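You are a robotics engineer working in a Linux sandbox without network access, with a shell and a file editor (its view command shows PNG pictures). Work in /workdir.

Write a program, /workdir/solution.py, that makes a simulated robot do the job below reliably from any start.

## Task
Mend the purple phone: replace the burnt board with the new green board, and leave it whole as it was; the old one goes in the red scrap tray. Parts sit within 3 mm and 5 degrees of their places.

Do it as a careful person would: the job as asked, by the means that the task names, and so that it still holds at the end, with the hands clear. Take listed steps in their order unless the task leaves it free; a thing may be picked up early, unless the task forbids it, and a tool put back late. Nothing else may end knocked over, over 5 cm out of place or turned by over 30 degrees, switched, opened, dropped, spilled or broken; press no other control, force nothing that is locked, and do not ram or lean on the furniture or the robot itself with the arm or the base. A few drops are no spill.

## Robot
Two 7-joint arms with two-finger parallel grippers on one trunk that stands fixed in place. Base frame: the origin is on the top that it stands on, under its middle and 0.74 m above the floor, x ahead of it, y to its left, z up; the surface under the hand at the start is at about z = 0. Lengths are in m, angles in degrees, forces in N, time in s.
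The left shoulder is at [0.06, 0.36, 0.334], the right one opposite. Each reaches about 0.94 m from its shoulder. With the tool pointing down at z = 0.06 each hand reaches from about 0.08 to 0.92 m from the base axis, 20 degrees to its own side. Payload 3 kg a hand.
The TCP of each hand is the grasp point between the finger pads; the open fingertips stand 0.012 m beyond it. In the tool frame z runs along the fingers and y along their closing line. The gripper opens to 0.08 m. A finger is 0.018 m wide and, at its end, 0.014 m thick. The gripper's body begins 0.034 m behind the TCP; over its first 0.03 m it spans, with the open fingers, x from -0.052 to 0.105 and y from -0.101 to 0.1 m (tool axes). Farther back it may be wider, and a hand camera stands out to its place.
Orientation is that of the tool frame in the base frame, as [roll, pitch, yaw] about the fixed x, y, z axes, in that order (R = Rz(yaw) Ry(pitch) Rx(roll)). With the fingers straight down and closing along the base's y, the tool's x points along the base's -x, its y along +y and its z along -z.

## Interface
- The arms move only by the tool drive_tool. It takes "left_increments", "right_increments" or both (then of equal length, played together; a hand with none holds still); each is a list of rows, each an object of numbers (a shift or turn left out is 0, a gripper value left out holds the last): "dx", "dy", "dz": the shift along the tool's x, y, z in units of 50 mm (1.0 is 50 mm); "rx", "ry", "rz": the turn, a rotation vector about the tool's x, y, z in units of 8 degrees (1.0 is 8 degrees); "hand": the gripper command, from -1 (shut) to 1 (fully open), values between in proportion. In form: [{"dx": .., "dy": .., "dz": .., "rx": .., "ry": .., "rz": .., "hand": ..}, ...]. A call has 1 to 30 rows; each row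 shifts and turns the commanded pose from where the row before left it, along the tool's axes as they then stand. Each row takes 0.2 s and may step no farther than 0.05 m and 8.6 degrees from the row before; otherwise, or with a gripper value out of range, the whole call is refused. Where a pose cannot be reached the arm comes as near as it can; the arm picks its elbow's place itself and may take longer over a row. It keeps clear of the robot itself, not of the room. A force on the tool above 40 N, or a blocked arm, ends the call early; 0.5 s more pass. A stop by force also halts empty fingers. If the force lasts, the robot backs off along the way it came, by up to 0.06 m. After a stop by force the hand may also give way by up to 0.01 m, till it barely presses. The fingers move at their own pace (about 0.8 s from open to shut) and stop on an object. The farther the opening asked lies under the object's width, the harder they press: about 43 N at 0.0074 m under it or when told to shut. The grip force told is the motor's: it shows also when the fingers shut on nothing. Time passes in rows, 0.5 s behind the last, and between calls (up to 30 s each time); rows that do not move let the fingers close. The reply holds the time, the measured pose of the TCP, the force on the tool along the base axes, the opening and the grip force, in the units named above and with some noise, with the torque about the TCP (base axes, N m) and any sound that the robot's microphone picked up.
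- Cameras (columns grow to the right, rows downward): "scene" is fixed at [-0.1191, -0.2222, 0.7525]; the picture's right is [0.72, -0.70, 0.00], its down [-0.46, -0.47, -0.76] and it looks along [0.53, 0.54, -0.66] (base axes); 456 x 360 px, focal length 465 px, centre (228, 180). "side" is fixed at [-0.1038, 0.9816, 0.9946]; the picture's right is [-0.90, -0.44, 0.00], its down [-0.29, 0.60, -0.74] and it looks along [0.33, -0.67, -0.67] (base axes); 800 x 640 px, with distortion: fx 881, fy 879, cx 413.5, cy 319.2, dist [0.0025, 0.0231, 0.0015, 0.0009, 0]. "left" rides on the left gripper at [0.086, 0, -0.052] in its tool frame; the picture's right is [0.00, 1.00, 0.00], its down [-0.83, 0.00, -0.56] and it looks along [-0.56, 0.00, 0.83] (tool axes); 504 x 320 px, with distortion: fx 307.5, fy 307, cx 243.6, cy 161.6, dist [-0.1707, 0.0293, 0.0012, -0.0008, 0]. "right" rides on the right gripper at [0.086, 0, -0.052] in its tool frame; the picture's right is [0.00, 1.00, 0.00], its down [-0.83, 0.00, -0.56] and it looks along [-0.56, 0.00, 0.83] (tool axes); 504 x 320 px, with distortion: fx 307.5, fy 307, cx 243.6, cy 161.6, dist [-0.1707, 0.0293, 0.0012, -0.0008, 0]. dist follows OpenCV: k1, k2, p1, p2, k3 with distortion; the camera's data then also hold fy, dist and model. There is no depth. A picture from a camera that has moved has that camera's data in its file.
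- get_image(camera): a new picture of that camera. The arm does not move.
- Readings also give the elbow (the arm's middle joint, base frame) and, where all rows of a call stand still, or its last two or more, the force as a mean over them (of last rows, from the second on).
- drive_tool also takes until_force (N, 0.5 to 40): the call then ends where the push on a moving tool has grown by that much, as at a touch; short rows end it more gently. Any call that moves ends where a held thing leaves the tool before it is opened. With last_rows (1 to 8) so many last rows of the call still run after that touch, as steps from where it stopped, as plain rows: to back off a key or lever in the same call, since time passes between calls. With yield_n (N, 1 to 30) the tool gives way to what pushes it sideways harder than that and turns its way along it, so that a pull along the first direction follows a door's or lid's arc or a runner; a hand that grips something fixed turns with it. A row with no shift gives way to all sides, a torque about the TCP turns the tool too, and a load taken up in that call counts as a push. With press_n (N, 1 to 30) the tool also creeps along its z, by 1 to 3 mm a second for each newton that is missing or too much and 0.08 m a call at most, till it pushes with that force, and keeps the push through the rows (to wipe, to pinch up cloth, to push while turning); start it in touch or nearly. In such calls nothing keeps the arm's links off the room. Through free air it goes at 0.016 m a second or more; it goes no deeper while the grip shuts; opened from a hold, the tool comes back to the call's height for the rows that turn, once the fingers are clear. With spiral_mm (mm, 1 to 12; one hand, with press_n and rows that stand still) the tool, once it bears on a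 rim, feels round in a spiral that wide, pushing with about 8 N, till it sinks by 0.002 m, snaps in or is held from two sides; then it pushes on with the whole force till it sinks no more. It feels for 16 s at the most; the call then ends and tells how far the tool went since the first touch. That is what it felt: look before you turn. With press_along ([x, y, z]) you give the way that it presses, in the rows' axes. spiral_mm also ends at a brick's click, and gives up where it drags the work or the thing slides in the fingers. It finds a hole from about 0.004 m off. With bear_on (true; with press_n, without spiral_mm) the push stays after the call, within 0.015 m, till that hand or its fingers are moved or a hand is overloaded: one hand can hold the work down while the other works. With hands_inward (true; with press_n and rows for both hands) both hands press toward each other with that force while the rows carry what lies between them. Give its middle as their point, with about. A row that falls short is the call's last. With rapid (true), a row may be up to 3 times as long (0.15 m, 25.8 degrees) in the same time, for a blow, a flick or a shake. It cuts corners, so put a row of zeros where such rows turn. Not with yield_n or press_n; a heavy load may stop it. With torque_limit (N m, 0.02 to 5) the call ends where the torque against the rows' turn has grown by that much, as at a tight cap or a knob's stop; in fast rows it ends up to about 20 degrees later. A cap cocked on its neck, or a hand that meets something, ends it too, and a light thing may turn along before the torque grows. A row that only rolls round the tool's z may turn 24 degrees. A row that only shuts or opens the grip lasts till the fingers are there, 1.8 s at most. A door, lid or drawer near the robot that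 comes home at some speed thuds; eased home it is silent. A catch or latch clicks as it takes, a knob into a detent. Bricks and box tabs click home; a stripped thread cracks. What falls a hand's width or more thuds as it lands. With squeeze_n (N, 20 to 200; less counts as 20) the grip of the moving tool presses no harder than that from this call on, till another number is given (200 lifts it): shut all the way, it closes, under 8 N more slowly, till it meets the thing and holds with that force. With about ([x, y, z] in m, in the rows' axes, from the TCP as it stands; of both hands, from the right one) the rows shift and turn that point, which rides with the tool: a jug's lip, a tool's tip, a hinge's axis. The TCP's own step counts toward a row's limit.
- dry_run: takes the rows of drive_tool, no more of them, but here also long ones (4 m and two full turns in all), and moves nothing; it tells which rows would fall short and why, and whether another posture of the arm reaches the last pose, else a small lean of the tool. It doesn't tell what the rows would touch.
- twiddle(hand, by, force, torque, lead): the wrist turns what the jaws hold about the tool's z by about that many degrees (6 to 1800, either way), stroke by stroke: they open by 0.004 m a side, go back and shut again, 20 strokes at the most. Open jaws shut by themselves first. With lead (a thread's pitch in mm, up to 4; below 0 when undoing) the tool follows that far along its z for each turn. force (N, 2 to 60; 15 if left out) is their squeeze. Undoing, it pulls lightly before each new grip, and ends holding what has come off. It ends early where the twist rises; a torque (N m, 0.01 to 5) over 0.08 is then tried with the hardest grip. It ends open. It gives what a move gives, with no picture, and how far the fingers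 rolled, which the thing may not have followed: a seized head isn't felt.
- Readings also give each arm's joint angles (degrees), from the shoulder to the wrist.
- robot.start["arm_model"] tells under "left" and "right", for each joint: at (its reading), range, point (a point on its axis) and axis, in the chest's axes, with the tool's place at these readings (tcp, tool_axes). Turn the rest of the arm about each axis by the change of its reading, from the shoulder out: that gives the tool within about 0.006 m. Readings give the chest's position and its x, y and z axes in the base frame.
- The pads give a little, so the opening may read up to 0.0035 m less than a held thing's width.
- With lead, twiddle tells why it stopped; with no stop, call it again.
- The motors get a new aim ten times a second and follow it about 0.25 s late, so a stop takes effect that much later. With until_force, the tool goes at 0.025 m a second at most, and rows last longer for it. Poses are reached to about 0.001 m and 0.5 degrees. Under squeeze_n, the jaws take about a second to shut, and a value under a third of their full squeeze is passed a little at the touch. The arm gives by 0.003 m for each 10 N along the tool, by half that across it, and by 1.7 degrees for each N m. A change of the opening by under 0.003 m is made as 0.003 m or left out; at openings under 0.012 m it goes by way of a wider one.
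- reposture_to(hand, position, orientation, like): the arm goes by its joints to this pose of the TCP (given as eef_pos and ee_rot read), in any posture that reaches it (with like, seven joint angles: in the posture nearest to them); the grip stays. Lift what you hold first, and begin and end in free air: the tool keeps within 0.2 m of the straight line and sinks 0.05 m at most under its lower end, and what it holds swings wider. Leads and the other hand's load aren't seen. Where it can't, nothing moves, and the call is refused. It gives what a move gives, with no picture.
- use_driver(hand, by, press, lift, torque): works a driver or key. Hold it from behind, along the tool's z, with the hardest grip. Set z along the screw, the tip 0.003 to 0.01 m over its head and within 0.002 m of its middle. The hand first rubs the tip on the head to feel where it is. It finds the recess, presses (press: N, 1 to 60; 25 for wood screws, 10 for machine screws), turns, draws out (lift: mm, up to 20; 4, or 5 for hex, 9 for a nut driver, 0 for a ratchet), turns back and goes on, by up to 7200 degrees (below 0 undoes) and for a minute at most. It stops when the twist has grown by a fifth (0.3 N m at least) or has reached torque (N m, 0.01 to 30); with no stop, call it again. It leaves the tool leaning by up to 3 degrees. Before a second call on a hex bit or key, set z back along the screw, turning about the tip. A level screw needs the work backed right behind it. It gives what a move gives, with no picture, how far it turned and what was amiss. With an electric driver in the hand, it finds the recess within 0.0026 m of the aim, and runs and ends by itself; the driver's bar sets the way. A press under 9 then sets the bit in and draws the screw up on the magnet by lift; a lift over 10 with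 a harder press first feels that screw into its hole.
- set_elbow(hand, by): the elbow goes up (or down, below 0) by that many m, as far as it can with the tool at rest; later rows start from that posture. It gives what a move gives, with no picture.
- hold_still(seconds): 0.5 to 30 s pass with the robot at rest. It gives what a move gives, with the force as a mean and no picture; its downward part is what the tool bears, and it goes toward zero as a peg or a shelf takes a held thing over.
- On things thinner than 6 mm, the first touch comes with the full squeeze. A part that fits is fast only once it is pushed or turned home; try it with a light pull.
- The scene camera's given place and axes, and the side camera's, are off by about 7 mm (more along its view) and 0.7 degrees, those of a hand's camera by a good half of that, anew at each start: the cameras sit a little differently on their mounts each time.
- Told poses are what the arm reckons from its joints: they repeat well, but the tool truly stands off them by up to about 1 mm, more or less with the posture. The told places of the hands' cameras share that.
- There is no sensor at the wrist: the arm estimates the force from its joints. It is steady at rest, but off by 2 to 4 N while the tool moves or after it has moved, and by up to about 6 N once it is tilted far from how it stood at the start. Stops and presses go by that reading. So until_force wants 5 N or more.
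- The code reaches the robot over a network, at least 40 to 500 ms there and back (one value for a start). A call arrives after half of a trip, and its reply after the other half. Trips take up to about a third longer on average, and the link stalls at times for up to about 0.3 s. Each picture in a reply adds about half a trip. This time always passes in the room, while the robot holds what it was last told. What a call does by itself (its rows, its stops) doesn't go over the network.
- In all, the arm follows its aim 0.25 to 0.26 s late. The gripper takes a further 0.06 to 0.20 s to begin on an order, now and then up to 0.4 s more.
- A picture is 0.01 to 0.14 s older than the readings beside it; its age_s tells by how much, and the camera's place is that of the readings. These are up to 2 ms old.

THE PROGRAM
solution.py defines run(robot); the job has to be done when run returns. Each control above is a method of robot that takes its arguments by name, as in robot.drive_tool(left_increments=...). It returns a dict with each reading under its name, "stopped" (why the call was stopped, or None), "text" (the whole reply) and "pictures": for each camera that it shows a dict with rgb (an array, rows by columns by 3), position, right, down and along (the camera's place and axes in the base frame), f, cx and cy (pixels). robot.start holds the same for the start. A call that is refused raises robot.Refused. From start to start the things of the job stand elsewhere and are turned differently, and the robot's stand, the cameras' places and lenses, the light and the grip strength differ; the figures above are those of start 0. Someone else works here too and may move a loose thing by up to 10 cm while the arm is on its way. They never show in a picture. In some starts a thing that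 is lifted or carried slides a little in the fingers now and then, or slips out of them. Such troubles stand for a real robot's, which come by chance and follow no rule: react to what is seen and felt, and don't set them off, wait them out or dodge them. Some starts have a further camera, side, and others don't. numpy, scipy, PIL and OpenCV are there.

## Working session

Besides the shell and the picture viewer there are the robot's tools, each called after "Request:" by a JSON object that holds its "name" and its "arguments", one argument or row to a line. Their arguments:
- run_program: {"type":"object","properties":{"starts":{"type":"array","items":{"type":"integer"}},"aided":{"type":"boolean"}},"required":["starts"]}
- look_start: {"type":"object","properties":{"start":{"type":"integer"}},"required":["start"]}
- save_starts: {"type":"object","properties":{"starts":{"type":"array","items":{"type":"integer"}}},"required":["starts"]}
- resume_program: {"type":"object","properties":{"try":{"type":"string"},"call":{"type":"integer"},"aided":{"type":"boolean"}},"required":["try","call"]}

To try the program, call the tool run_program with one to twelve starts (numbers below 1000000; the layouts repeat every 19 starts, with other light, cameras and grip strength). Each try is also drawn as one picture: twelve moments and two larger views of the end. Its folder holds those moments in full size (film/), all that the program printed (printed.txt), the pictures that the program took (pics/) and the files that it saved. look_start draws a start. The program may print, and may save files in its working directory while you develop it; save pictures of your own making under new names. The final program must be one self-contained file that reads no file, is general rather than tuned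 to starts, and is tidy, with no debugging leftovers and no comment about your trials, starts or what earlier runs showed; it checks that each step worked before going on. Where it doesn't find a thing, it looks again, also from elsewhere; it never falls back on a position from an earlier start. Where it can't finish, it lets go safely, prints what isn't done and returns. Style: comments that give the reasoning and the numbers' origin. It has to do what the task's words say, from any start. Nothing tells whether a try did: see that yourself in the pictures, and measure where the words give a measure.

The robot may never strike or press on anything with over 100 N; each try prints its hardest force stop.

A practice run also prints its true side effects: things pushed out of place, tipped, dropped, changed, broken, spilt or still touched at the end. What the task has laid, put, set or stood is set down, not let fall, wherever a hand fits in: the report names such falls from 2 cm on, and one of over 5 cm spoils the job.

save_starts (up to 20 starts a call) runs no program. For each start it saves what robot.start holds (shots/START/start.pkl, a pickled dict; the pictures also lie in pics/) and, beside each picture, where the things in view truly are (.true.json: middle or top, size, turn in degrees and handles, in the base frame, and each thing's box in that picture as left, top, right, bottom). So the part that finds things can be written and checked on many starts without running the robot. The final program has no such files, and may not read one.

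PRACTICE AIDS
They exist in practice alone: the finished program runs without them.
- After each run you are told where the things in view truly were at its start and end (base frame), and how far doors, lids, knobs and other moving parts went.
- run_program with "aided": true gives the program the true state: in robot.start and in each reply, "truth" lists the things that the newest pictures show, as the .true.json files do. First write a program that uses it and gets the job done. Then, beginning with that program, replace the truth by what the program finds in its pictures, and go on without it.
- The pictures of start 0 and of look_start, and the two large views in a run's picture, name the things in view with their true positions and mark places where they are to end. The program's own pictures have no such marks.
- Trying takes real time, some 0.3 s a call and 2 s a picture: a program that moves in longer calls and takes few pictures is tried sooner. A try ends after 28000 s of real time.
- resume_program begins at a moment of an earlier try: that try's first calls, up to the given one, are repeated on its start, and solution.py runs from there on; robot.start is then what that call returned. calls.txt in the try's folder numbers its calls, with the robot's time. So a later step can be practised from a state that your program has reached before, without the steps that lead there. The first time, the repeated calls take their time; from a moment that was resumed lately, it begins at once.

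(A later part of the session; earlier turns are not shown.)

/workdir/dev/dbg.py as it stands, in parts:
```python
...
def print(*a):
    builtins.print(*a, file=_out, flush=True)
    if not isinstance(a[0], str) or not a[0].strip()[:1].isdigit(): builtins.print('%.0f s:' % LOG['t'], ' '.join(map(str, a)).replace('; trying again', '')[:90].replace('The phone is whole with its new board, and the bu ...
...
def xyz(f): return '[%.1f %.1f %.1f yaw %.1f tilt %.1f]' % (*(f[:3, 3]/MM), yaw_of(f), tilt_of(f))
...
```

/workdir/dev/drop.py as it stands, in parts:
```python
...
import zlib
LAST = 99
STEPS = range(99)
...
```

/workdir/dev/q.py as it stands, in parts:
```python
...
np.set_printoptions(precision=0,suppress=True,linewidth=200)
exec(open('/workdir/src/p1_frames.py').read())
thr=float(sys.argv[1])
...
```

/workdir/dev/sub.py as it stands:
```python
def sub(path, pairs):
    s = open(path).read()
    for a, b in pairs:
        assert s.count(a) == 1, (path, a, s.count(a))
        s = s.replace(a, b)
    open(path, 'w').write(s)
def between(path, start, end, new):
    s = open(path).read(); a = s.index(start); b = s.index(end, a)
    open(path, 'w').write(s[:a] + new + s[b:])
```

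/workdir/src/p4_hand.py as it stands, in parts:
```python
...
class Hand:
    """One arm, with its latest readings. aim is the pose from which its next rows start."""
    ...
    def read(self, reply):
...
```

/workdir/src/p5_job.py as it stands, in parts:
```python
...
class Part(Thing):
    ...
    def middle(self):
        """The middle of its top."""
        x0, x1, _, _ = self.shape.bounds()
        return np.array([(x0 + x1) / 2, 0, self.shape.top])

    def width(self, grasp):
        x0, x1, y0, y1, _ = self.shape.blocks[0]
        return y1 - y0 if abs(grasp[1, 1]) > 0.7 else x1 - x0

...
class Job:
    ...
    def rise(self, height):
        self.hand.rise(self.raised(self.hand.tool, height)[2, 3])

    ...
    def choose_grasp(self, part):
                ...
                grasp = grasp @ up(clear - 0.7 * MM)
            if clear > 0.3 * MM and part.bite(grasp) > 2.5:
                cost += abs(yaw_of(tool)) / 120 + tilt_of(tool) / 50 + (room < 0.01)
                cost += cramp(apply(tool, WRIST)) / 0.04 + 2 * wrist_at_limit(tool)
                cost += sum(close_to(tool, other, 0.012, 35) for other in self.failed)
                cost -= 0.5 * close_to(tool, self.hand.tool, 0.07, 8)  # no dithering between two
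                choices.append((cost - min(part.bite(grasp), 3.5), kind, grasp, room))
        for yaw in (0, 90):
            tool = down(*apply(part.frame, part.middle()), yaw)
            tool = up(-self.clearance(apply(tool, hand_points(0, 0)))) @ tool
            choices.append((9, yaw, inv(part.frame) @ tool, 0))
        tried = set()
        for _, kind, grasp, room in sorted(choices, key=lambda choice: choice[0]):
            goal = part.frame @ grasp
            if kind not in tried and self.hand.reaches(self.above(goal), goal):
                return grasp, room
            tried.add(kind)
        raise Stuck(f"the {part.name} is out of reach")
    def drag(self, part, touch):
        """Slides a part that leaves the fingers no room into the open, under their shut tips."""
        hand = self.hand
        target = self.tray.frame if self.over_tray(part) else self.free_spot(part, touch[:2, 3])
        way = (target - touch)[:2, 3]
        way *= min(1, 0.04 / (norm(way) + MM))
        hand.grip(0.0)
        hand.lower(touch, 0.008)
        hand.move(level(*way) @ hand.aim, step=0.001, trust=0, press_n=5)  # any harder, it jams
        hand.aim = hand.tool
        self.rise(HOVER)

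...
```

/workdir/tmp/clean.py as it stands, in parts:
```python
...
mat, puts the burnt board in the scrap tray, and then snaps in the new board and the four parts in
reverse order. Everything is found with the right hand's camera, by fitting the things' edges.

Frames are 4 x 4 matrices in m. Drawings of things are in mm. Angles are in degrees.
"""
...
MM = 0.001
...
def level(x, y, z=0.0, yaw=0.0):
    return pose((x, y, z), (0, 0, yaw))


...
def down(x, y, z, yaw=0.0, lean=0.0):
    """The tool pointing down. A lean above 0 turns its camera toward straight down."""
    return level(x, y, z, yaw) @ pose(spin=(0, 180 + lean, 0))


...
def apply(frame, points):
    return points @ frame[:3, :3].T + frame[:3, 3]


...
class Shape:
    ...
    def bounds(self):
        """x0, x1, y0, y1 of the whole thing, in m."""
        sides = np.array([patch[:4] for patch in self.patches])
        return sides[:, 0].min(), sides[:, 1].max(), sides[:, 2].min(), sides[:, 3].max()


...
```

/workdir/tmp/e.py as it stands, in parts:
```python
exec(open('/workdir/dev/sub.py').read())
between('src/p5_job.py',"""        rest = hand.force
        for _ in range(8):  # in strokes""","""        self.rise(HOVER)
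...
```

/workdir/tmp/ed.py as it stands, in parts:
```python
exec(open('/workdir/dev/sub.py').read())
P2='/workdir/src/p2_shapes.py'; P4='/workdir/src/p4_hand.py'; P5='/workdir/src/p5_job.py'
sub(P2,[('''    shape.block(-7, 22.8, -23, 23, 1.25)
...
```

```bash
cd /workdir; python - <<'E'
exec(open('dev/sub.py').read())
sub('src/p5_job.py', [("""        hand.move(level(*way) @ hand.aim, step=0.001, trust=0, press_n=5)  # any harder, it jams
        hand.aim = hand.tool
""", """        hand.stroke(way)
""")])
s=open('src/p4_hand.py').read().rstrip('\n')
s+='''

    def stroke(self, way):
        """From a touch, goes that way (x, y) with a push of 5 N; any harder, a part jams.

        The height is set anew after each short piece, as a leaning part sinks. A piece ends where
        the force grows, so the fingers never ram what they meet.
        """
        rest = self.force
        for _ in range(8):
            push = (self.force - rest)[2]
            piece = level(*way / 8, (push - 5) * 0.3 * MM)
            self.move(piece @ self.aim, step=0.001, trust=0, until_force=12)
'''
open('src/p4_hand.py','w').write(s)
E
cat > dev/dragtest.py <<'E'

def run(robot):
    h = Hand(robot, 'right')
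    builtins.print(xyz(h.tool), h.gap)
    rest = h.force
    mv = h.move
    def move(*a, **k):
        r = mv(*a, **k); builtins.print(r, xyz(h.tool), h.force - rest); return r
    h.move = move
    try: h.stroke(np.array(WAY))
    except Trouble as t: builtins.print(str(t)[:80])
    h.aim = h.tool; h.rise(0.1)
WAY = (0, -0.04)
E
dev/build.sh dev/dragtest.py; grep -n -B3 -A12 "DRAG" runs/058_start434/log.txt | sed -n 1,50p | cut -c1-220; grep -n -B3 -A8 "DRAG" runs/056_start421/log.txt | sed -n 1,30p | cut -c1-220
```

```text
1574 tmp/clean.py
22-  55.3     grasp [ 0.1 10.9 26.1] turn -9 rel tilt 34 tool [303.1 42.1 44.6 yaw -0.0 tilt 0.0] room 0 bite 0.0
23-  83.5   #13 take/approach see back cover 0.98 [302.8 48.0 16.5 yaw 7.0 tilt 34.5] d [ 0.4 -0.2 -0.3  0.   0.  -0.1] T ([0.302, 0.046, 0.021], 7.0, 36)
24-  83.5     grasp [ 0.  10.9 26.1] turn -8 rel tilt 34 tool [303.5 42.2 44.2 yaw -0.0 tilt 0.0] room 0 bite 0.0
25:  83.5 DRAG back cover 
26-  89.9     stop: stopped in row 14 (right hand): the force on the tool changed by as much as was asked; the [303.6 43.2 46.0 yaw 0.1 tilt 0.2] F [-3.4  2.3  3.6] gap 0.0
27-LIMIT ['approach', 'drag']
28-  91.7     stop: stopped in row 6 (right hand): the force on the tool passed its limit at 40 N (the reading [303.9 37.0 43.1 yaw 0.1 tilt 0.3] F [-2.4  1.   0.5] gap 0.0
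29-back cover: stopped in row 6 (right hand): the force on the tool passed its limit at 40 N (the readings are from after the stop); the commanded pose is now the measured one; trying again
30-  93.9 HUNT back cover
31-  99.0   #14 hunt/search see phone -0.60 [278.4 99.2 -0.3 yaw -0.1 tilt 0.0] d  T ([0.279, 0.1, 0.019], 0.0, 0)
32-  99.0   #14 hunt/search search back cover 0.92 [298.9 46.6 15.6 yaw 5.5 tilt 32.3] d [-4.1 -1.2 -0.2 -2.2 -0.9 -1.2] T ([0.298, 0.044, 0.02], 6.0, 33)
33-  99.0   #14 hunt/search search back cover(U) -0.38 [215.3 100.5 1.0 yaw 89.8 tilt 0.0] d  T ([0.298, 0.044, 0.02], 6.0, 33)
34-  99.0 TAKE back cover
35-  99.0     grasp [ 0.1 10.1 26.2] turn -6 rel tilt 32 tool [299.4 41.1 43.1 yaw -0.0 tilt 0.0] room 0 bite 0.0
36- 124.5   #16 take/approach see back cover 0.98 [299.3 46.6 15.7 yaw 5.5 tilt 32.3] d [ 0.3  0.   0.1  0.   0.  -0. ] T ([0.298, 0.044, 0.02], 6.0, 33)
37- 124.5     grasp [ 0.1 10.1 26.2] turn -6 rel tilt 32 tool [299.8 41.1 43.3 yaw 0.0 tilt 0.0] room 0 bite 0.0
38: 124.5 DRAG back cover 
39- 130.6     stop: stopped in row 12 (right hand): the force on the tool changed by as much as was asked; the [300.0 41.3 45.2 yaw 0.1 tilt 0.2] F [-2.1  2.1 -1.3] gap 0.0
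40-LIMIT ['approach', 'drag']
41- 131.6     stop: stopped in row 3 (right hand): the force on the tool passed its limit at 127 N (the readin [300.1 41.3 47.0 yaw 0.1 tilt 0.3] F [-2.   2.4  0.3] gap 0.0
42-back cover: stopped in row 3 (right hand): the force on the tool passed its limit at 127 N (the readings are from after the stop); the commanded pose is now the measured one; trying again
43- 133.6 HUNT back cover
44- 138.8   #17 hunt/search see phone -0.67 [275.3 99.7 -0.3 yaw -0.1 tilt 0.0] d  T ([0.279, 0.1, 0.019], 0.0, 0)
45- 138.8   #17 hunt/search search back cover 0.93 [298.8 47.0 15.7 yaw 5.5 tilt 32.4] d [-0.4  0.4 -0.2  0.1  0.  -0.1] T ([0.298, 0.045, 0.02], 6.0, 33)
46- 138.8   #17 hunt/search search back cover(U) -0.53 [205.4 100.8 0.4 yaw 89.7 tilt 0.0] d  T ([0.298, 0.045, 0.02], 6.0, 33)
47- 138.8 TAKE back cover
48- 138.8     grasp [ 0.  10.2 26.2] turn -6 rel tilt 32 tool [299.3 41.5 43.3 yaw 0.0 tilt 0.0] room 0 bite 0.0
49- 164.5   #19 take/approach see back cover 0.99 [299.2 46.9 15.6 yaw 5.4 tilt 32.4] d [ 0.4 -0.2 -0.   0.   0.  -0. ] T ([0.298, 0.045, 0.02], 6.0, 33)
50- 164.5     grasp [ 0.  10.2 26.2] turn -6 rel tilt 32 tool [299.7 41.4 43.2 yaw -0.0 tilt 0.0] room 0 bite 0.0
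51: 164.5 DRAG back cover 
52- 170.7     stop: stopped in row 13 (right hand): the force on the tool changed by as much as was asked; the [299.4 42.0 44.6 yaw -0.1 tilt 0.1] F [-1.5  1.5  3.7] gap 0.0
53-LIMIT ['approach', 'drag']
54- 173.4     stop: stopped in row 11 (right hand): the force on the tool passed its limit at 95 N (the readin [299.7 28.1 36.5 yaw -0.1 tilt 0.1] F [-3.   0.   0.6] gap 0.0
55-back cover: stopped in row 11 (right hand): the force on the tool passed its limit at 95 N (the readings are from after the stop); the commanded pose is now the measured one; trying again
56- 175.6 HUNT back cover
57- 180.9   #20 hunt/search see phone -0.62 [274.2 101.2 -0.3 yaw -0.1 tilt 0.0] d  T ([0.278, 0.102, 0.019], 0.0, 0)
58- 180.9   #20 hunt/search search back cover 0.94 [298.0 48.5 15.5 yaw 5.7 tilt 32.2] d [-1.1  1.5 -1.  -0.2 -0.   0.2] T ([0.297, 0.046, 0.02], 6.0, 33)
59- 180.9   #20 hunt/search search back cover(U) -0.45 [204.3 102.3 0.6 yaw 89.9 tilt 0.0] d  T ([0.297, 0.046, 0.02], 6.0, 33)
60- 180.9 TAKE back cover
61- 180.9     grasp [ 0.1 10.1 26.2] turn -7 rel tilt 32 tool [298.5 43.1 43.1 yaw -0.0 tilt 0.0] room 0 bite 0.0
62- 207.0   #22 take/approach see back cover 0.97 [298.4 48.5 15.6 yaw 5.7 tilt 32.2] d [ 0.4 -0.   0.1  0.   0.   0. ] T ([0.297, 0.046, 0.02], 6.0, 33)
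63- 207.0     grasp [ 0.1 10.1 26.2] turn -7 rel tilt 32 tool [298.9 43.1 43.1 yaw 0.0 tilt 0.0] room 0 bite 0.0
64: 207.0 DRAG back cover 
65- 213.2     stop: stopped in row 13 (right hand): the force on the tool changed by as much as was asked; the [299.2 43.5 45.1 yaw 0.1 tilt 0.2] F [-1.1  0.5  1. ] gap 0.0
66- 221.3 HUNT back cover
67- 226.7   #23 take/approach/hunt/search see phone -0.65 [274.0 101.8 -0.3 yaw 0.1 tilt 0.0] d  T ([0.277, 0.102, 0.019], 0.0, 0)
68- 226.7   #23 take/approach/hunt/search search back cover 0.93 [297.8 49.2 15.5 yaw 5.7 tilt 32.2] d [-0.6  0.5 -0.5 -0.  -0.  -0. ] T ([0.297, 0.047, 0.02], 6.0, 33)
69- 226.7   #23 take/approach/hunt/search search back cover(U) -0.39 [214.9 102.9 -0.2 yaw 89.7 tilt 0.0] d  T ([0.297, 0.047, 0.02], 6.0, 33)
70- 226.7     grasp [ 0.1 10.1 26.2] turn -7 rel tilt 32 tool [298.3 43.8 43.0 yaw 0.0 tilt 0.0] room 0 bite 0.0
71- 254.0   #25 take/approach see back cover 0.99 [298.3 49.3 15.4 yaw 5.7 tilt 32.2] d [ 0.5  0.  -0.1  0.   0.  -0. ] T ([0.297, 0.047, 0.02], 6.0, 33)
22-  56.6     grasp [ 0.   0.  22.6] turn -3 rel tilt 0 tool [347.0 -46.1 22.8 yaw 0.0 tilt 0.0] room 0 bite 0.0
23-  84.8   #13 take/approach see back cover 1.00 [347.3 -46.0 0.2 yaw 3.0 tilt 0.0] d [ 0.3  0.   0.1 -0.  -0.  -0. ] T ([0.346, -0.046, 0.005], 3.0, 0)
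24-  84.8     grasp [ 0.   0.  22.6] turn -3 rel tilt 0 tool [347.3 -46.0 22.8 yaw -0.0 tilt 0.0] room 0 bite 0.0
25:  84.8 DRAG back cover 
26-  92.3     stop: stopped in row 15 (right hand): the force on the tool changed by as much as was asked; the [347.6 -45.7 22.8 yaw 0.0 tilt 0.1] F [ 1.  -0.2  0.8] gap 0.0
27-LIMIT ['approach', 'drag']
28-  95.8     stop: stopped in row 2 (right hand): the force on the tool passed its limit at 40 N (the reading [347.6 -51.5 22.7 yaw 0.0 tilt 0.0] F [0.9 0.5 0.4] gap 0.0
29-back cover: stopped in row 2 (right hand): the force on the tool passed its limit at 40 N (the readings are from after the stop); the commanded pose is now the measured one; trying again
30-  98.5 HUNT back cover
31- 104.0   #14 hunt/search see phone 0.85 [325.5 50.4 0.1 yaw 0.3 tilt 0.0] d [-0.6  0.2 -0.1 -0.  -0.   0.3] T ([0.329, 0.05, 0.019], 0.0, 0)
32- 104.0   #14 hunt/search search back cover 0.88 [346.9 -49.2 0.1 yaw 3.0 tilt 0.0] d [-0.6 -3.2 -0.1  0.   0.   0.1] T ([0.346, -0.049, 0.005], 3.0, 0)
33- 104.0   #14 hunt/search search back cover(U) -0.35 [381.2 -15.1 -2.0 yaw -87.3 tilt 0.0] d  T ([0.346, -0.049, 0.005], 3.0, 0)
--
35- 104.0     grasp [ 0.   0.  22.6] turn -3 rel tilt 0 tool [346.9 -49.2 22.7 yaw 0.0 tilt 0.0] room 0 bite 0.0
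36- 134.1   #16 take/approach see back cover 0.99 [347.4 -49.2 0.2 yaw 3.1 tilt 0.0] d [ 0.5  0.   0.1  0.  -0.   0. ] T ([0.346, -0.049, 0.005], 3.0, 0)
37- 134.1     grasp [ 0.   0.  22.6] turn -3 rel tilt 0 tool [347.4 -49.2 22.8 yaw 0.0 tilt 0.0] room 0 bite 0.0
38: 134.1 DRAG back cover 
39- 141.6     stop: stopped in row 16 (right hand): the force on the tool changed by as much as was asked; the [348.0 -48.7 22.7 yaw -0.0 tilt 0.1] F [-0.2 -0.5  0.8] gap 0.0
40-LIMIT ['approach', 'drag']
41- 148.0     stop: stopped in row 2 (right hand): the force on the tool passed its limit at 40 N (the reading [346.0 -57.9 22.7 yaw 0.1 tilt 0.1] F [ 0.7  0.1 -0.5] gap 0.001
42-back cover: stopped in row 2 (right hand): the force on the tool passed its limit at 40 N (the readings are from after the stop); the commanded pose is now the measured one; trying again
43- 150.6 HUNT back cover
44- 155.9   #17 hunt/search see phone 0.93 [325.3 50.5 -0.0 yaw 0.2 tilt 0.0] d [-0.2  0.1 -0.1 -0.  -0.  -0. ] T ([0.329, 0.05, 0.019], 0.0, 0)
45- 155.9   #17 hunt/search search back cover 0.87 [346.3 -57.0 0.1 yaw 3.0 tilt 0.0] d [-1.6 -7.7 -0.   0.   0.  -0.1] T ([0.346, -0.057, 0.005], 3.0, 0)
46- 155.9   #17 hunt/search search back cover(U) -0.34 [382.3 40.4 13.6 yaw -90.0 tilt 0.0] d  T ([0.346, -0.057, 0.005], 3.0, 0)
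```

Request:
{"name": "resume_program", "arguments": {
  "try": "056_start421",
  "call": 58,
  "aided": true
}}

```text
start 421: the program ran to its end; ended at 109 s after 9 calls; force stops 0; side effects: none; picture: runs/059_start421/film.png
truly, at the start (base frame, m): new green board middle [0.234, 0.17, 0.016], turned -102.0 degrees; purple back cover middle [0.325, 0.05, 0.035], turned -90.0 degrees; scrap top [0.38, 0.205, 0.004], turned -90.0 degrees; leaflet middle [0.564, 0.005, 0.133], turned -97.0 degrees; red scrap tray middle [0.38, 0.205, 0.01], turned -90.0 degrees; clamped phone middle [0.329, 0.05, 0.019], turned -90.0 degrees; port board rest middle [0.232, 0.171, 0.007], turned -102.0 degrees
truly, at the end (base frame, m): new green board middle [0.234, 0.17, 0.016], turned -102.0 degrees; silver battery pack middle [0.319, 0.05, 0.035], turned -90.0 degrees; black aerial cover middle [0.276, 0.05, 0.035], turned -90.0 degrees; purple back cover middle [0.35, -0.073, 0.005], turned -87.0 degrees; scrap top [0.38, 0.205, 0.004], turned -90.0 degrees; clamped phone middle [0.329, 0.05, 0.019], turned -90.0 degrees; leaflet middle [0.564, 0.005, 0.133], turned -97.0 degrees; green battery cell middle [0.362, -0.355, 0.013], turned -90.0 degrees; green battery cell middle [0.324, -0.355, 0.013], turned -90.0 degrees; green battery cell middle [0.286, -0.355, 0.013], turned -90.0 degrees; white cell rest middle [0.305, -0.355, 0.003], turned -90.0 degrees; port board rest middle [0.232, 0.171, 0.007], turned -102.0 degrees; green battery cell middle [0.248, -0.355, 0.013], turned -90.0 degrees; red scrap tray middle [0.38, 0.205, 0.01], turned -90.0 degrees
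[347.6 -45.5 22.7 yaw 0.0 tilt 0.1] 0.0
False [347.2 -49.9 22.4 yaw 0.1 tilt 0.0] [-1.   1.4  4.3]
False [347.6 -54.7 22.7 yaw 0.1 tilt 0.0] [-0.9  2.9  3.9]
False [347.4 -60.1 22.3 yaw -0.0 tilt 0.1] [-1.8  0.3  5.4]
False [347.5 -65.1 22.6 yaw -0.0 tilt 0.1] [-2.8  1.1  5.5]
False [347.1 -69.5 22.5 yaw -0.0 tilt 0.0] [-2.3  2.   5.1]
False [347.4 -74.8 22.5 yaw -0.0 tilt 0.1] [-2.3  0.5  6.2]
False [347.3 -79.3 22.7 yaw -0.0 tilt 0.0] [-1.6  0.3  6.4]
False [347.2 -84.1 22.7 yaw -0.0 tilt 0.1] [-1.3  0.6  3.7]
False [347.7 -84.7 98.5 yaw 0.0 tilt 0.1] [ 0.1 -0.1 -1.9]
```

Request:
{"name": "resume_program", "arguments": {
  "try": "058_start434",
  "call": 77,
  "aided": true
}}

```text
start 434: the program ran to its end; ended at 147 s after 9 calls; force stops 1, the hardest at 40 N; side effects: none; picture: runs/060_start434/film.png
truly, at the start (base frame, m): new green board middle [0.166, 0.218, 0.016], turned -89.0 degrees; purple back cover middle [0.275, 0.1, 0.035], turned -90.0 degrees; scrap top [0.33, 0.255, 0.004], turned -90.0 degrees; leaflet middle [0.569, 0.176, 0.133], turned -91.0 degrees; clamped phone middle [0.279, 0.1, 0.019], turned -90.0 degrees; red scrap tray middle [0.33, 0.255, 0.01], turned -90.0 degrees; port board rest middle [0.164, 0.218, 0.007], turned -89.0 degrees; green battery cell middle [0.312, -0.305, 0.013], turned -90.0 degrees
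truly, at the end (base frame, m): new green board middle [0.166, 0.218, 0.016], turned -89.0 degrees; silver battery pack middle [0.269, 0.1, 0.035], turned -90.0 degrees; black aerial cover middle [0.226, 0.1, 0.035], turned -90.0 degrees; purple back cover middle [0.298, 0.045, 0.02], turned -84.0 degrees; burnt board middle [0.231, 0.1, 0.034], turned -90.0 degrees; scrap top [0.33, 0.255, 0.004], turned -90.0 degrees; clamped phone middle [0.279, 0.1, 0.019], turned -90.0 degrees; red scrap tray middle [0.33, 0.255, 0.01], turned -90.0 degrees; port board rest middle [0.164, 0.218, 0.007], turned -89.0 degrees; leaflet middle [0.569, 0.176, 0.133], turned -91.0 degrees; green battery cell middle [0.312, -0.305, 0.013], turned -90.0 degrees; green battery cell middle [0.274, -0.305, 0.013], turned -90.0 degrees; green battery cell middle [0.236, -0.305, 0.013], turned -90.0 degrees; white cell rest middle [0.255, -0.305, 0.003], turned -90.0 degrees; green battery cell middle [0.198, -0.305, 0.013], turned -90.0 degrees
[300.2 41.3 45.2 yaw 0.1 tilt 0.2] 0.0
False [300.2 36.2 44.0 yaw 0.1 tilt 0.2] [-0.2  0.6 -0.7]
False [300.0 31.2 42.6 yaw 0.0 tilt 0.2] [1.1 0.1 0.3]
False [300.5 26.5 41.3 yaw 0.1 tilt 0.2] [ 0.9 -1.2  0.8]
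False [299.5 21.4 39.9 yaw 0.1 tilt 0.2] [ 0.7 -1.8  1.8]
False [300.3 17.2 38.9 yaw 0.1 tilt 0.2] [ 1.7 -0.4  1.4]
False [299.8 12.2 37.7 yaw 0.1 tilt 0.2] [ 1.6 -1.6  1.3]
False [300.4 7.6 36.4 yaw 0.1 tilt 0.2] [ 1.7 -1.1  0.7]
False [299.7 2.7 35.7 yaw 0.1 tilt 0.2] [ 1.6 -0.6  1.7]
False [299.8 2.4 100.2 yaw 0.1 tilt 0.2] [-0.4 -0.8 -0.5]
```

```bash
cd /workdir; python - <<'E'
exec(open('dev/sub.py').read())
sub('src/p5_job.py', [("""            tool = down(*apply(part.frame, part.middle()), yaw)
""", """            tool = down(*apply(part.frame, part.crest()), yaw)
"""),
("""    def width(self, grasp):
""", """    def crest(self):
        \"\"\"Where to drag it: its middle or, from a lean of 10 degrees on, by its raised edge.

        On the slope itself the fingertips would slide off.
        \"\"\"
        x0, x1, _, y1 = self.shape.bounds()
        half = np.maximum(np.array([(x1 - x0) / 2, y1]) - 0.006, 0)  # the tips then overhang it
        return self.middle() + np.r_[half * np.clip(6 * self.frame[2, :2], -1, 1), 0]

    def width(self, grasp):
""")])
E
sed 's/^LAST = 99/LAST = 1/' dev/drop.py > dev/drop1.py; dev/build.sh dev/drop1.py
```

```text
1583 tmp/clean.py
```

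Request:
{"name": "run_program", "arguments": {
  "starts": [434,421,423],
  "aided": true
}}

```text
start 434: the program ran to its end; ended at 162 s after 97 calls; force stops 0; side effects: none; picture: runs/061_start434/film.png
truly, at the start (base frame, m): new green board middle [0.166, 0.218, 0.016], turned -89.0 degrees; purple back cover middle [0.275, 0.1, 0.035], turned -90.0 degrees; scrap top [0.33, 0.255, 0.004], turned -90.0 degrees; leaflet middle [0.569, 0.176, 0.133], turned -91.0 degrees; clamped phone middle [0.279, 0.1, 0.019], turned -90.0 degrees; red scrap tray middle [0.33, 0.255, 0.01], turned -90.0 degrees; port board rest middle [0.164, 0.218, 0.007], turned -89.0 degrees; green battery cell middle [0.312, -0.305, 0.013], turned -90.0 degrees
truly, at the end (base frame, m): new green board middle [0.166, 0.218, 0.016], turned -89.0 degrees; silver battery pack middle [0.269, 0.098, 0.035], turned -90.0 degrees; black aerial cover middle [0.226, 0.098, 0.035], turned -90.0 degrees; purple back cover middle [0.385, -0.114, 0.005], turned -90.0 degrees; scrap top [0.33, 0.255, 0.004], turned -90.0 degrees; green battery cell middle [0.312, -0.305, 0.013], turned -90.0 degrees; green battery cell middle [0.274, -0.305, 0.013], turned -90.0 degrees; clamped phone middle [0.278, 0.098, 0.019], turned -90.0 degrees; white cell rest middle [0.255, -0.305, 0.003], turned -90.0 degrees; green battery cell middle [0.236, -0.305, 0.013], turned -90.0 degrees; green battery cell middle [0.198, -0.305, 0.013], turned -90.0 degrees; leaflet middle [0.569, 0.176, 0.133], turned -91.0 degrees; orange bank lid middle [0.365, -0.47, 0.007], turned -90.0 degrees; red scrap tray middle [0.33, 0.255, 0.01], turned -90.0 degrees; leaflet middle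 [0.569, -0.48, 0.133], turned -90.0 degrees; orange bank shell middle [0.265, -0.48, 0.006], turned -90.0 degrees
50 s: back cover: dropped [([50, -102, 5], -2.0, 0)]
158 s: Stopped: end of test. Not done: take off the aerial; take off the battery; take off the sp

start 421: the program ran to its end; ended at 114 s after 72 calls; force stops 0; side effects: none; picture: runs/061_start421/film.png
truly, at the start (base frame, m): new green board middle [0.234, 0.17, 0.016], turned -102.0 degrees; purple back cover middle [0.325, 0.05, 0.035], turned -90.0 degrees; scrap top [0.38, 0.205, 0.004], turned -90.0 degrees; leaflet middle [0.564, 0.005, 0.133], turned -97.0 degrees; red scrap tray middle [0.38, 0.205, 0.01], turned -90.0 degrees; clamped phone middle [0.329, 0.05, 0.019], turned -90.0 degrees; port board rest middle [0.232, 0.171, 0.007], turned -102.0 degrees
truly, at the end (base frame, m): new green board middle [0.234, 0.17, 0.016], turned -102.0 degrees; silver battery pack middle [0.319, 0.049, 0.035], turned -90.0 degrees; black aerial cover middle [0.276, 0.049, 0.035], turned -90.0 degrees; purple back cover middle [0.374, -0.165, 0.005], turned -90.0 degrees; scrap top [0.38, 0.205, 0.004], turned -90.0 degrees; green battery cell middle [0.362, -0.355, 0.013], turned -90.0 degrees; green battery cell middle [0.324, -0.355, 0.013], turned -90.0 degrees; leaflet middle [0.564, 0.005, 0.133], turned -97.0 degrees; green battery cell middle [0.286, -0.355, 0.013], turned -90.0 degrees; white cell rest middle [0.305, -0.355, 0.003], turned -90.0 degrees; clamped phone middle [0.329, 0.049, 0.019], turned -90.0 degrees; green battery cell middle [0.248, -0.355, 0.013], turned -90.0 degrees; orange bank lid middle [0.415, -0.52, 0.007], turned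 -90.0 degrees; port board rest middle [0.232, 0.171, 0.007], turned -102.0 degrees; red scrap tray middle [0.38, 0.205, 0.01], turned -90.0 degrees; orange bank shell middle [0.315, -0.53, 0.006], turned -90.0 degrees
51 s: back cover: dropped [([27, -122, 5], -1.0, 0)]
109 s: Stopped: end of test. Not done: take off the aerial; take off the battery; take off the sp

start 423: the program ran to its end; ended at 228 s after 122 calls; force stops 0; side effects: none; picture: runs/061_start423/film.png
truly, at the start (base frame, m): new green board middle [0.271, 0.258, 0.016], turned -74.0 degrees; purple back cover middle [0.325, 0.05, 0.035], turned -90.0 degrees; scrap top [0.38, 0.205, 0.004], turned -90.0 degrees; leaflet middle [0.595, 0.101, 0.133], turned -82.0 degrees; clamped phone middle [0.329, 0.05, 0.019], turned -90.0 degrees; red scrap tray middle [0.38, 0.205, 0.01], turned -90.0 degrees; green battery cell middle [0.362, -0.355, 0.013], turned -90.0 degrees; port board rest middle [0.269, 0.257, 0.007], turned -74.0 degrees; green battery cell middle [0.324, -0.355, 0.013], turned -90.0 degrees; white cell rest middle [0.305, -0.355, 0.003], turned -90.0 degrees; green battery cell middle [0.286, -0.355, 0.013], turned -90.0 degrees
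truly, at the end (base frame, m): new green board middle [0.271, 0.258, 0.016], turned -74.0 degrees; silver battery pack middle [0.319, 0.05, 0.035], turned -90.0 degrees; black aerial cover middle [0.276, 0.05, 0.035], turned -90.0 degrees; purple back cover middle [0.384, -0.165, 0.005], turned -90.0 degrees; scrap top [0.38, 0.205, 0.004], turned -90.0 degrees; green battery cell middle [0.362, -0.355, 0.013], turned -90.0 degrees; green battery cell middle [0.324, -0.355, 0.013], turned -90.0 degrees; green battery cell middle [0.286, -0.355, 0.013], turned -90.0 degrees; white cell rest middle [0.305, -0.355, 0.003], turned -90.0 degrees; clamped phone middle [0.329, 0.05, 0.019], turned -90.0 degrees; green battery cell middle [0.248, -0.355, 0.013], turned -90.0 degrees; leaflet middle [0.595, 0.101, 0.133], turned -82.0 degrees; orange bank lid middle [0.415, -0.52, 0.007], turned -90.0 degrees; red scrap tray middle [0.38, 0.205, 0.01], turned -90.0 degrees; orange bank shell middle [0.315, -0.53, 0.006], turned -90.0 degrees; leaflet middle [0.619, -0.53, 0.133], turned -90.0 degrees
53 s: back cover: dropped [([4, -65, 18], 4.0, 24)]
223 s: Stopped: end of test. Not done: take off the aerial; take off the battery; take off the sp
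```

```bash
cd /workdir; sed -n '/DROP/,$p' runs/061_start423/log.txt | cut -c1-200; sed -n '/DROP/,$p' runs/061_start434/log.txt | cut -c1-200
```

```text
  52.7 DROP back cover [([4, -65, 18], 4.0, 24)]
back cover: dropped [([4, -65, 18], 4.0, 24)]; trying again
  55.2 HUNT back cover
  60.5   #11 hunt/search see phone -0.72 [324.4 49.5 -0.4 yaw 0.1 tilt 0.0] d  T ([0.329, 0.05, 0.019], 0.0, 0)
  60.5   #11 hunt/search search back cover 0.89 [330.4 -18.1 10.9 yaw 0.2 tilt 22.8] d [-10.1 -13.7  11.2  22.8  -0.1   0. ] T ([0.33, -0.02, 0.016], 0.0, 23)
  60.5   #11 hunt/search search back cover(U) -0.47 [346.6 80.9 4.5 yaw 0.1 tilt 0.0] d  T ([0.33, -0.02, 0.016], 0.0, 23)
  60.5 TAKE back cover
  60.5     grasp [ 0.7 29.1 24.7] turn -0 rel tilt 23 tool [331.1 -0.8 44.9 yaw 0.0 tilt 0.0] room 0 bite 0.0
  89.3   #13 take/approach see back cover 1.00 [330.8 -18.2 11.1 yaw 0.1 tilt 22.8] d [ 0.4 -0.   0.2 -0.  -0.  -0. ] T ([0.33, -0.02, 0.016], 0.0, 23)
  89.3     grasp [ 0.6 29.1 24.7] turn -0 rel tilt 23 tool [331.3 -0.9 45.1 yaw 0.0 tilt 0.0] room 0 bite 0.0
  89.3 DRAG back cover 
 113.5 HUNT back cover
 119.5   #14 take/approach/hunt/search see phone -0.77 [324.4 49.5 -0.4 yaw 0.1 tilt 0.0] d  T ([0.329, 0.05, 0.019], 0.0, 0)
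 119.5   #14 take/approach/hunt/search search back cover 0.89 [330.7 -43.8 -0.2 yaw 0.0 tilt 0.0] d [ -0.1 -28.   -0.5 -22.8   0.1  -0.1] T ([0.331, -0.043, 0.005], 0.0, 0)
 119.5   #14 take/approach/hunt/search search back cover(U) -0.36 [299.5 85.7 -0.6 yaw 0.0 tilt 0.0] d  T ([0.331, -0.043, 0.005], 0.0, 0)
 119.5     grasp [-0.   0.  22.6] turn -0 rel tilt 0 tool [330.7 -43.8 22.4 yaw 0.0 tilt 0.0] room 0 bite 0.0
 146.6   #16 take/approach see back cover 1.00 [331.7 -43.6 -0.2 yaw 0.0 tilt 0.0] d [ 1.   0.2  0.  -0.  -0.   0. ] T ([0.331, -0.043, 0.005], 0.0, 0)
 146.6     grasp [ 0.  -0.  22.6] turn -0 rel tilt 0 tool [331.7 -43.6 22.4 yaw -0.0 tilt 0.0] room 0 bite 0.0
 146.6 DRAG back cover 
 154.2     stop: stopped in row 14 (right hand): the force on the tool changed by as much as was asked; the [332.4 -43.5 22.1 yaw -0.0 tilt 0.1] F [-1.7  0.6  1.5] gap 0.0
 167.7 HUNT back cover
 173.7   #17 take/approach/hunt/search see phone 0.87 [324.5 50.4 -0.4 yaw 0.9 tilt 0.0] d [-1.   0.6 -0.1  0.  -0.   0.8] T ([0.329, 0.05, 0.019], 0.0, 0)
 173.7   #17 take/approach/hunt/search search back cover 0.78 [329.6 -62.7 -0.7 yaw 0.1 tilt 0.0] d [ -2.1 -19.1  -0.5   0.    0.    0. ] T ([0.33, -0.063, 0.005], 0.0, 0)
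 173.7   #17 take/approach/hunt/search search back cover(U) -0.44 [363.8 -29.0 -0.1 yaw -90.0 tilt 0.0] d  T ([0.33, -0.063, 0.005], 0.0, 0)
 200.2   #19 take/approach see back cover 0.99 [330.2 -62.9 -0.5 yaw 0.1 tilt 0.0] d [ 0.5 -0.2  0.2 -0.  -0.  -0. ] T ([0.33, -0.063, 0.005], 0.0, 0)
 206.7   #20 take/approach see back cover 1.00 [330.3 -62.8 -0.5 yaw 0.0 tilt 0.0] d [ 0.2  0.2  0.1  0.  -0.  -0. ] T ([0.33, -0.063, 0.005], 0.0, 0)
 210.0   #21 take see back cover 0.96 [330.5 -62.9 41.8 yaw -0.1 tilt 0.3] d [-0.2 -0.  -1.9  0.1  0.   0.1] T ([0.33, -0.063, 0.047], 0.0, 0)
 210.0     gap 57.1 hold [ 0.2  0.   1.9 -0.1 -0.  -0.1] F [-0.4 -0.9 -0.6]
 210.0 LAY_ASIDE back cover
 212.1   #22 lay_aside/carry/carry see back cover 0.99 [385.7 -164.7 43.9 yaw 0.0 tilt 0.3] d [ 0.  -0.  -0.2  0.   0.1 -0. ] T ([0.385, -0.165, 0.049], 0.0, 0)
 218.3     stop: stopped in row 16 (right hand): the force on the tool changed by as much as was asked; the [385.3 -164.1 14.8 yaw 0.0 tilt 0.0] F [-1.3 -0.8  0.1] gap 0.0571
 218.3     release at [385.3 -164.1 14.8 yaw 0.0 tilt 0.0] part-seat [  57.3 -215.4  -30.4    0.1    0.1   -0.8] hold [ 0.2 -0.1  2.  -0.1  0.2 -0.1]
 222.7   #23 lay_aside/set_down see back cover 0.99 [384.6 -165.0 -0.3 yaw 0.1 tilt 0.0] d [-0.4 -0.  -0.1 -0.  -0.   0.1] T ([0.384, -0.165, 0.005], 0.0, 0)
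Stopped: end of test. Not done: take off the aerial; take off the battery; take off the speaker; scrap the burnt board; put in the new board; put in the speaker; put in the battery; put in the aerial;
  49.5 DROP back cover [([50, -102, 5], -2.0, 0)]
back cover: dropped [([50, -102, 5], -2.0, 0)]; trying again
  51.7 HUNT back cover
  56.6   #11 hunt/search see phone -0.42 [279.3 99.3 -0.2 yaw -0.2 tilt 0.0] d  T ([0.278, 0.098, 0.019], 0.0, 0)
  56.6   #11 hunt/search search back cover 0.92 [326.7 -2.2 -0.3 yaw -2.6 tilt 0.0] d [-7.2 14.2 -0.1 -0.  -0.  -2.6] T ([0.326, -0.002, 0.005], -2.0, 0)
  56.6   #11 hunt/search search back cover(U) -0.52 [297.5 55.6 4.2 yaw -0.1 tilt 0.0] d  T ([0.326, -0.002, 0.005], -2.0, 0)
  56.6 TAKE back cover
  56.6     grasp [ 0.1 -0.  22.6] turn 3 rel tilt 0 tool [326.8 -2.2 22.3 yaw 0.0 tilt 0.0] room 0 bite 0.0
  87.0   #13 take/approach see back cover 1.00 [326.9 -2.4 -0.2 yaw -2.5 tilt 0.0] d [ 0.2 -0.3  0.1  0.  -0.   0. ] T ([0.326, -0.002, 0.005], -2.0, 0)
  87.0     grasp [ 0.1 -0.  22.6] turn 3 rel tilt 0 tool [326.9 -2.5 22.4 yaw -0.0 tilt 0.0] room 0 bite 0.0
  87.0 DRAG back cover 
  94.3     stop: stopped in row 13 (right hand): the force on the tool changed by as much as was asked; the [327.5 -3.0 22.2 yaw 0.2 tilt 0.4] F [-1.5  1.   2.4] gap 0.0
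 105.4 HUNT back cover
 110.9   #14 take/approach/hunt/search see phone -0.44 [279.3 98.8 -0.2 yaw -0.1 tilt 0.0] d  T ([0.278, 0.098, 0.019], 0.0, 0)
 110.9   #14 take/approach/hunt/search search back cover 0.97 [325.1 -14.8 -0.5 yaw -2.6 tilt 0.0] d [ -1.3 -12.4  -0.3   0.    0.   -0.1] T ([0.324, -0.014, 0.005], -3.0, 0)
 110.9   #14 take/approach/hunt/search search back cover(U) -0.56 [332.2 99.6 3.4 yaw -90.2 tilt 0.0] d  T ([0.324, -0.014, 0.005], -3.0, 0)
 137.5   #16 take/approach see back cover 1.00 [325.4 -14.9 -0.2 yaw -2.6 tilt 0.0] d [ 0.4 -0.   0.3 -0.  -0.  -0. ] T ([0.324, -0.014, 0.005], -3.0, 0)
 143.5   #17 take/approach see back cover 1.00 [325.5 -14.9 -0.4 yaw -2.6 tilt 0.0] d [ 0.  -0.1 -0.2  0.  -0.  -0. ] T ([0.324, -0.014, 0.005], -3.0, 0)
 146.4   #18 take see back cover 0.95 [325.3 -15.7 43.5 yaw -2.5 tilt 0.1] d [ 0.   0.  -0.9  0.1  0.2  0.1] T ([0.324, -0.015, 0.049], -3.0, 0)
 146.4     gap 57.2 hold [-0.  -0.   0.9 -0.1 -0.2 -0.1] F [-0.3  0.3 -1.8]
 146.4 LAY_ASIDE back cover
 148.3   #19 lay_aside/carry/carry see back cover 1.00 [384.5 -115.6 43.2 yaw -0.4 tilt 0.3] d [-0.  -0.1 -0.1  0.1  0.1 -0.1] T ([0.383, -0.115, 0.049], 0.0, 0)
 154.1     stop: stopped in row 15 (right hand): the force on the tool changed by as much as was asked; the [385.5 -114.6 14.0 yaw 0.1 tilt 0.3] F [-2.4  0.1 -1. ] gap 0.0572
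 154.1     release at [385.5 -114.6 14.0 yaw 0.1 tilt 0.3] part-seat [ 109.6 -214.2  -30.2    0.2    0.     0.2] hold [-0.1 -0.1  1.  -0.2  0.3 -0. ]
 157.9   #20 lay_aside/set_down see back cover 1.00 [385.8 -115.0 0.0 yaw 0.1 tilt 0.0] d [ 0.8 -0.   0.1  0.   0.   0.1] T ([0.385, -0.114, 0.005], 0.0, 0)
Stopped: end of test. Not done: take off the aerial; take off the battery; take off the speaker; scrap the burnt board; put in the new board; put in the speaker; put in the battery; put in the aerial;
```

```bash
cd /workdir; python - <<'E'
exec(open('dev/sub.py').read())
sub('src/p1_frames.py', [("""reverse order. Everything is found with the right hand's camera, by fitting the things' edges.
""", """reverse order. Everything is found with the right hand's camera, by fitting the things' edges.
A part that slips is sought and taken up again; the left hand helps if it has to be turned over.
""")])
E
rm -rf tmp/src_v6; cp -r src tmp/src_v6; dev/build.sh; awk 'length>100 {print FILENAME": "FNR}' tmp/clean.py
```

```text
1584 tmp/clean.py
tmp/clean.py: 555
```

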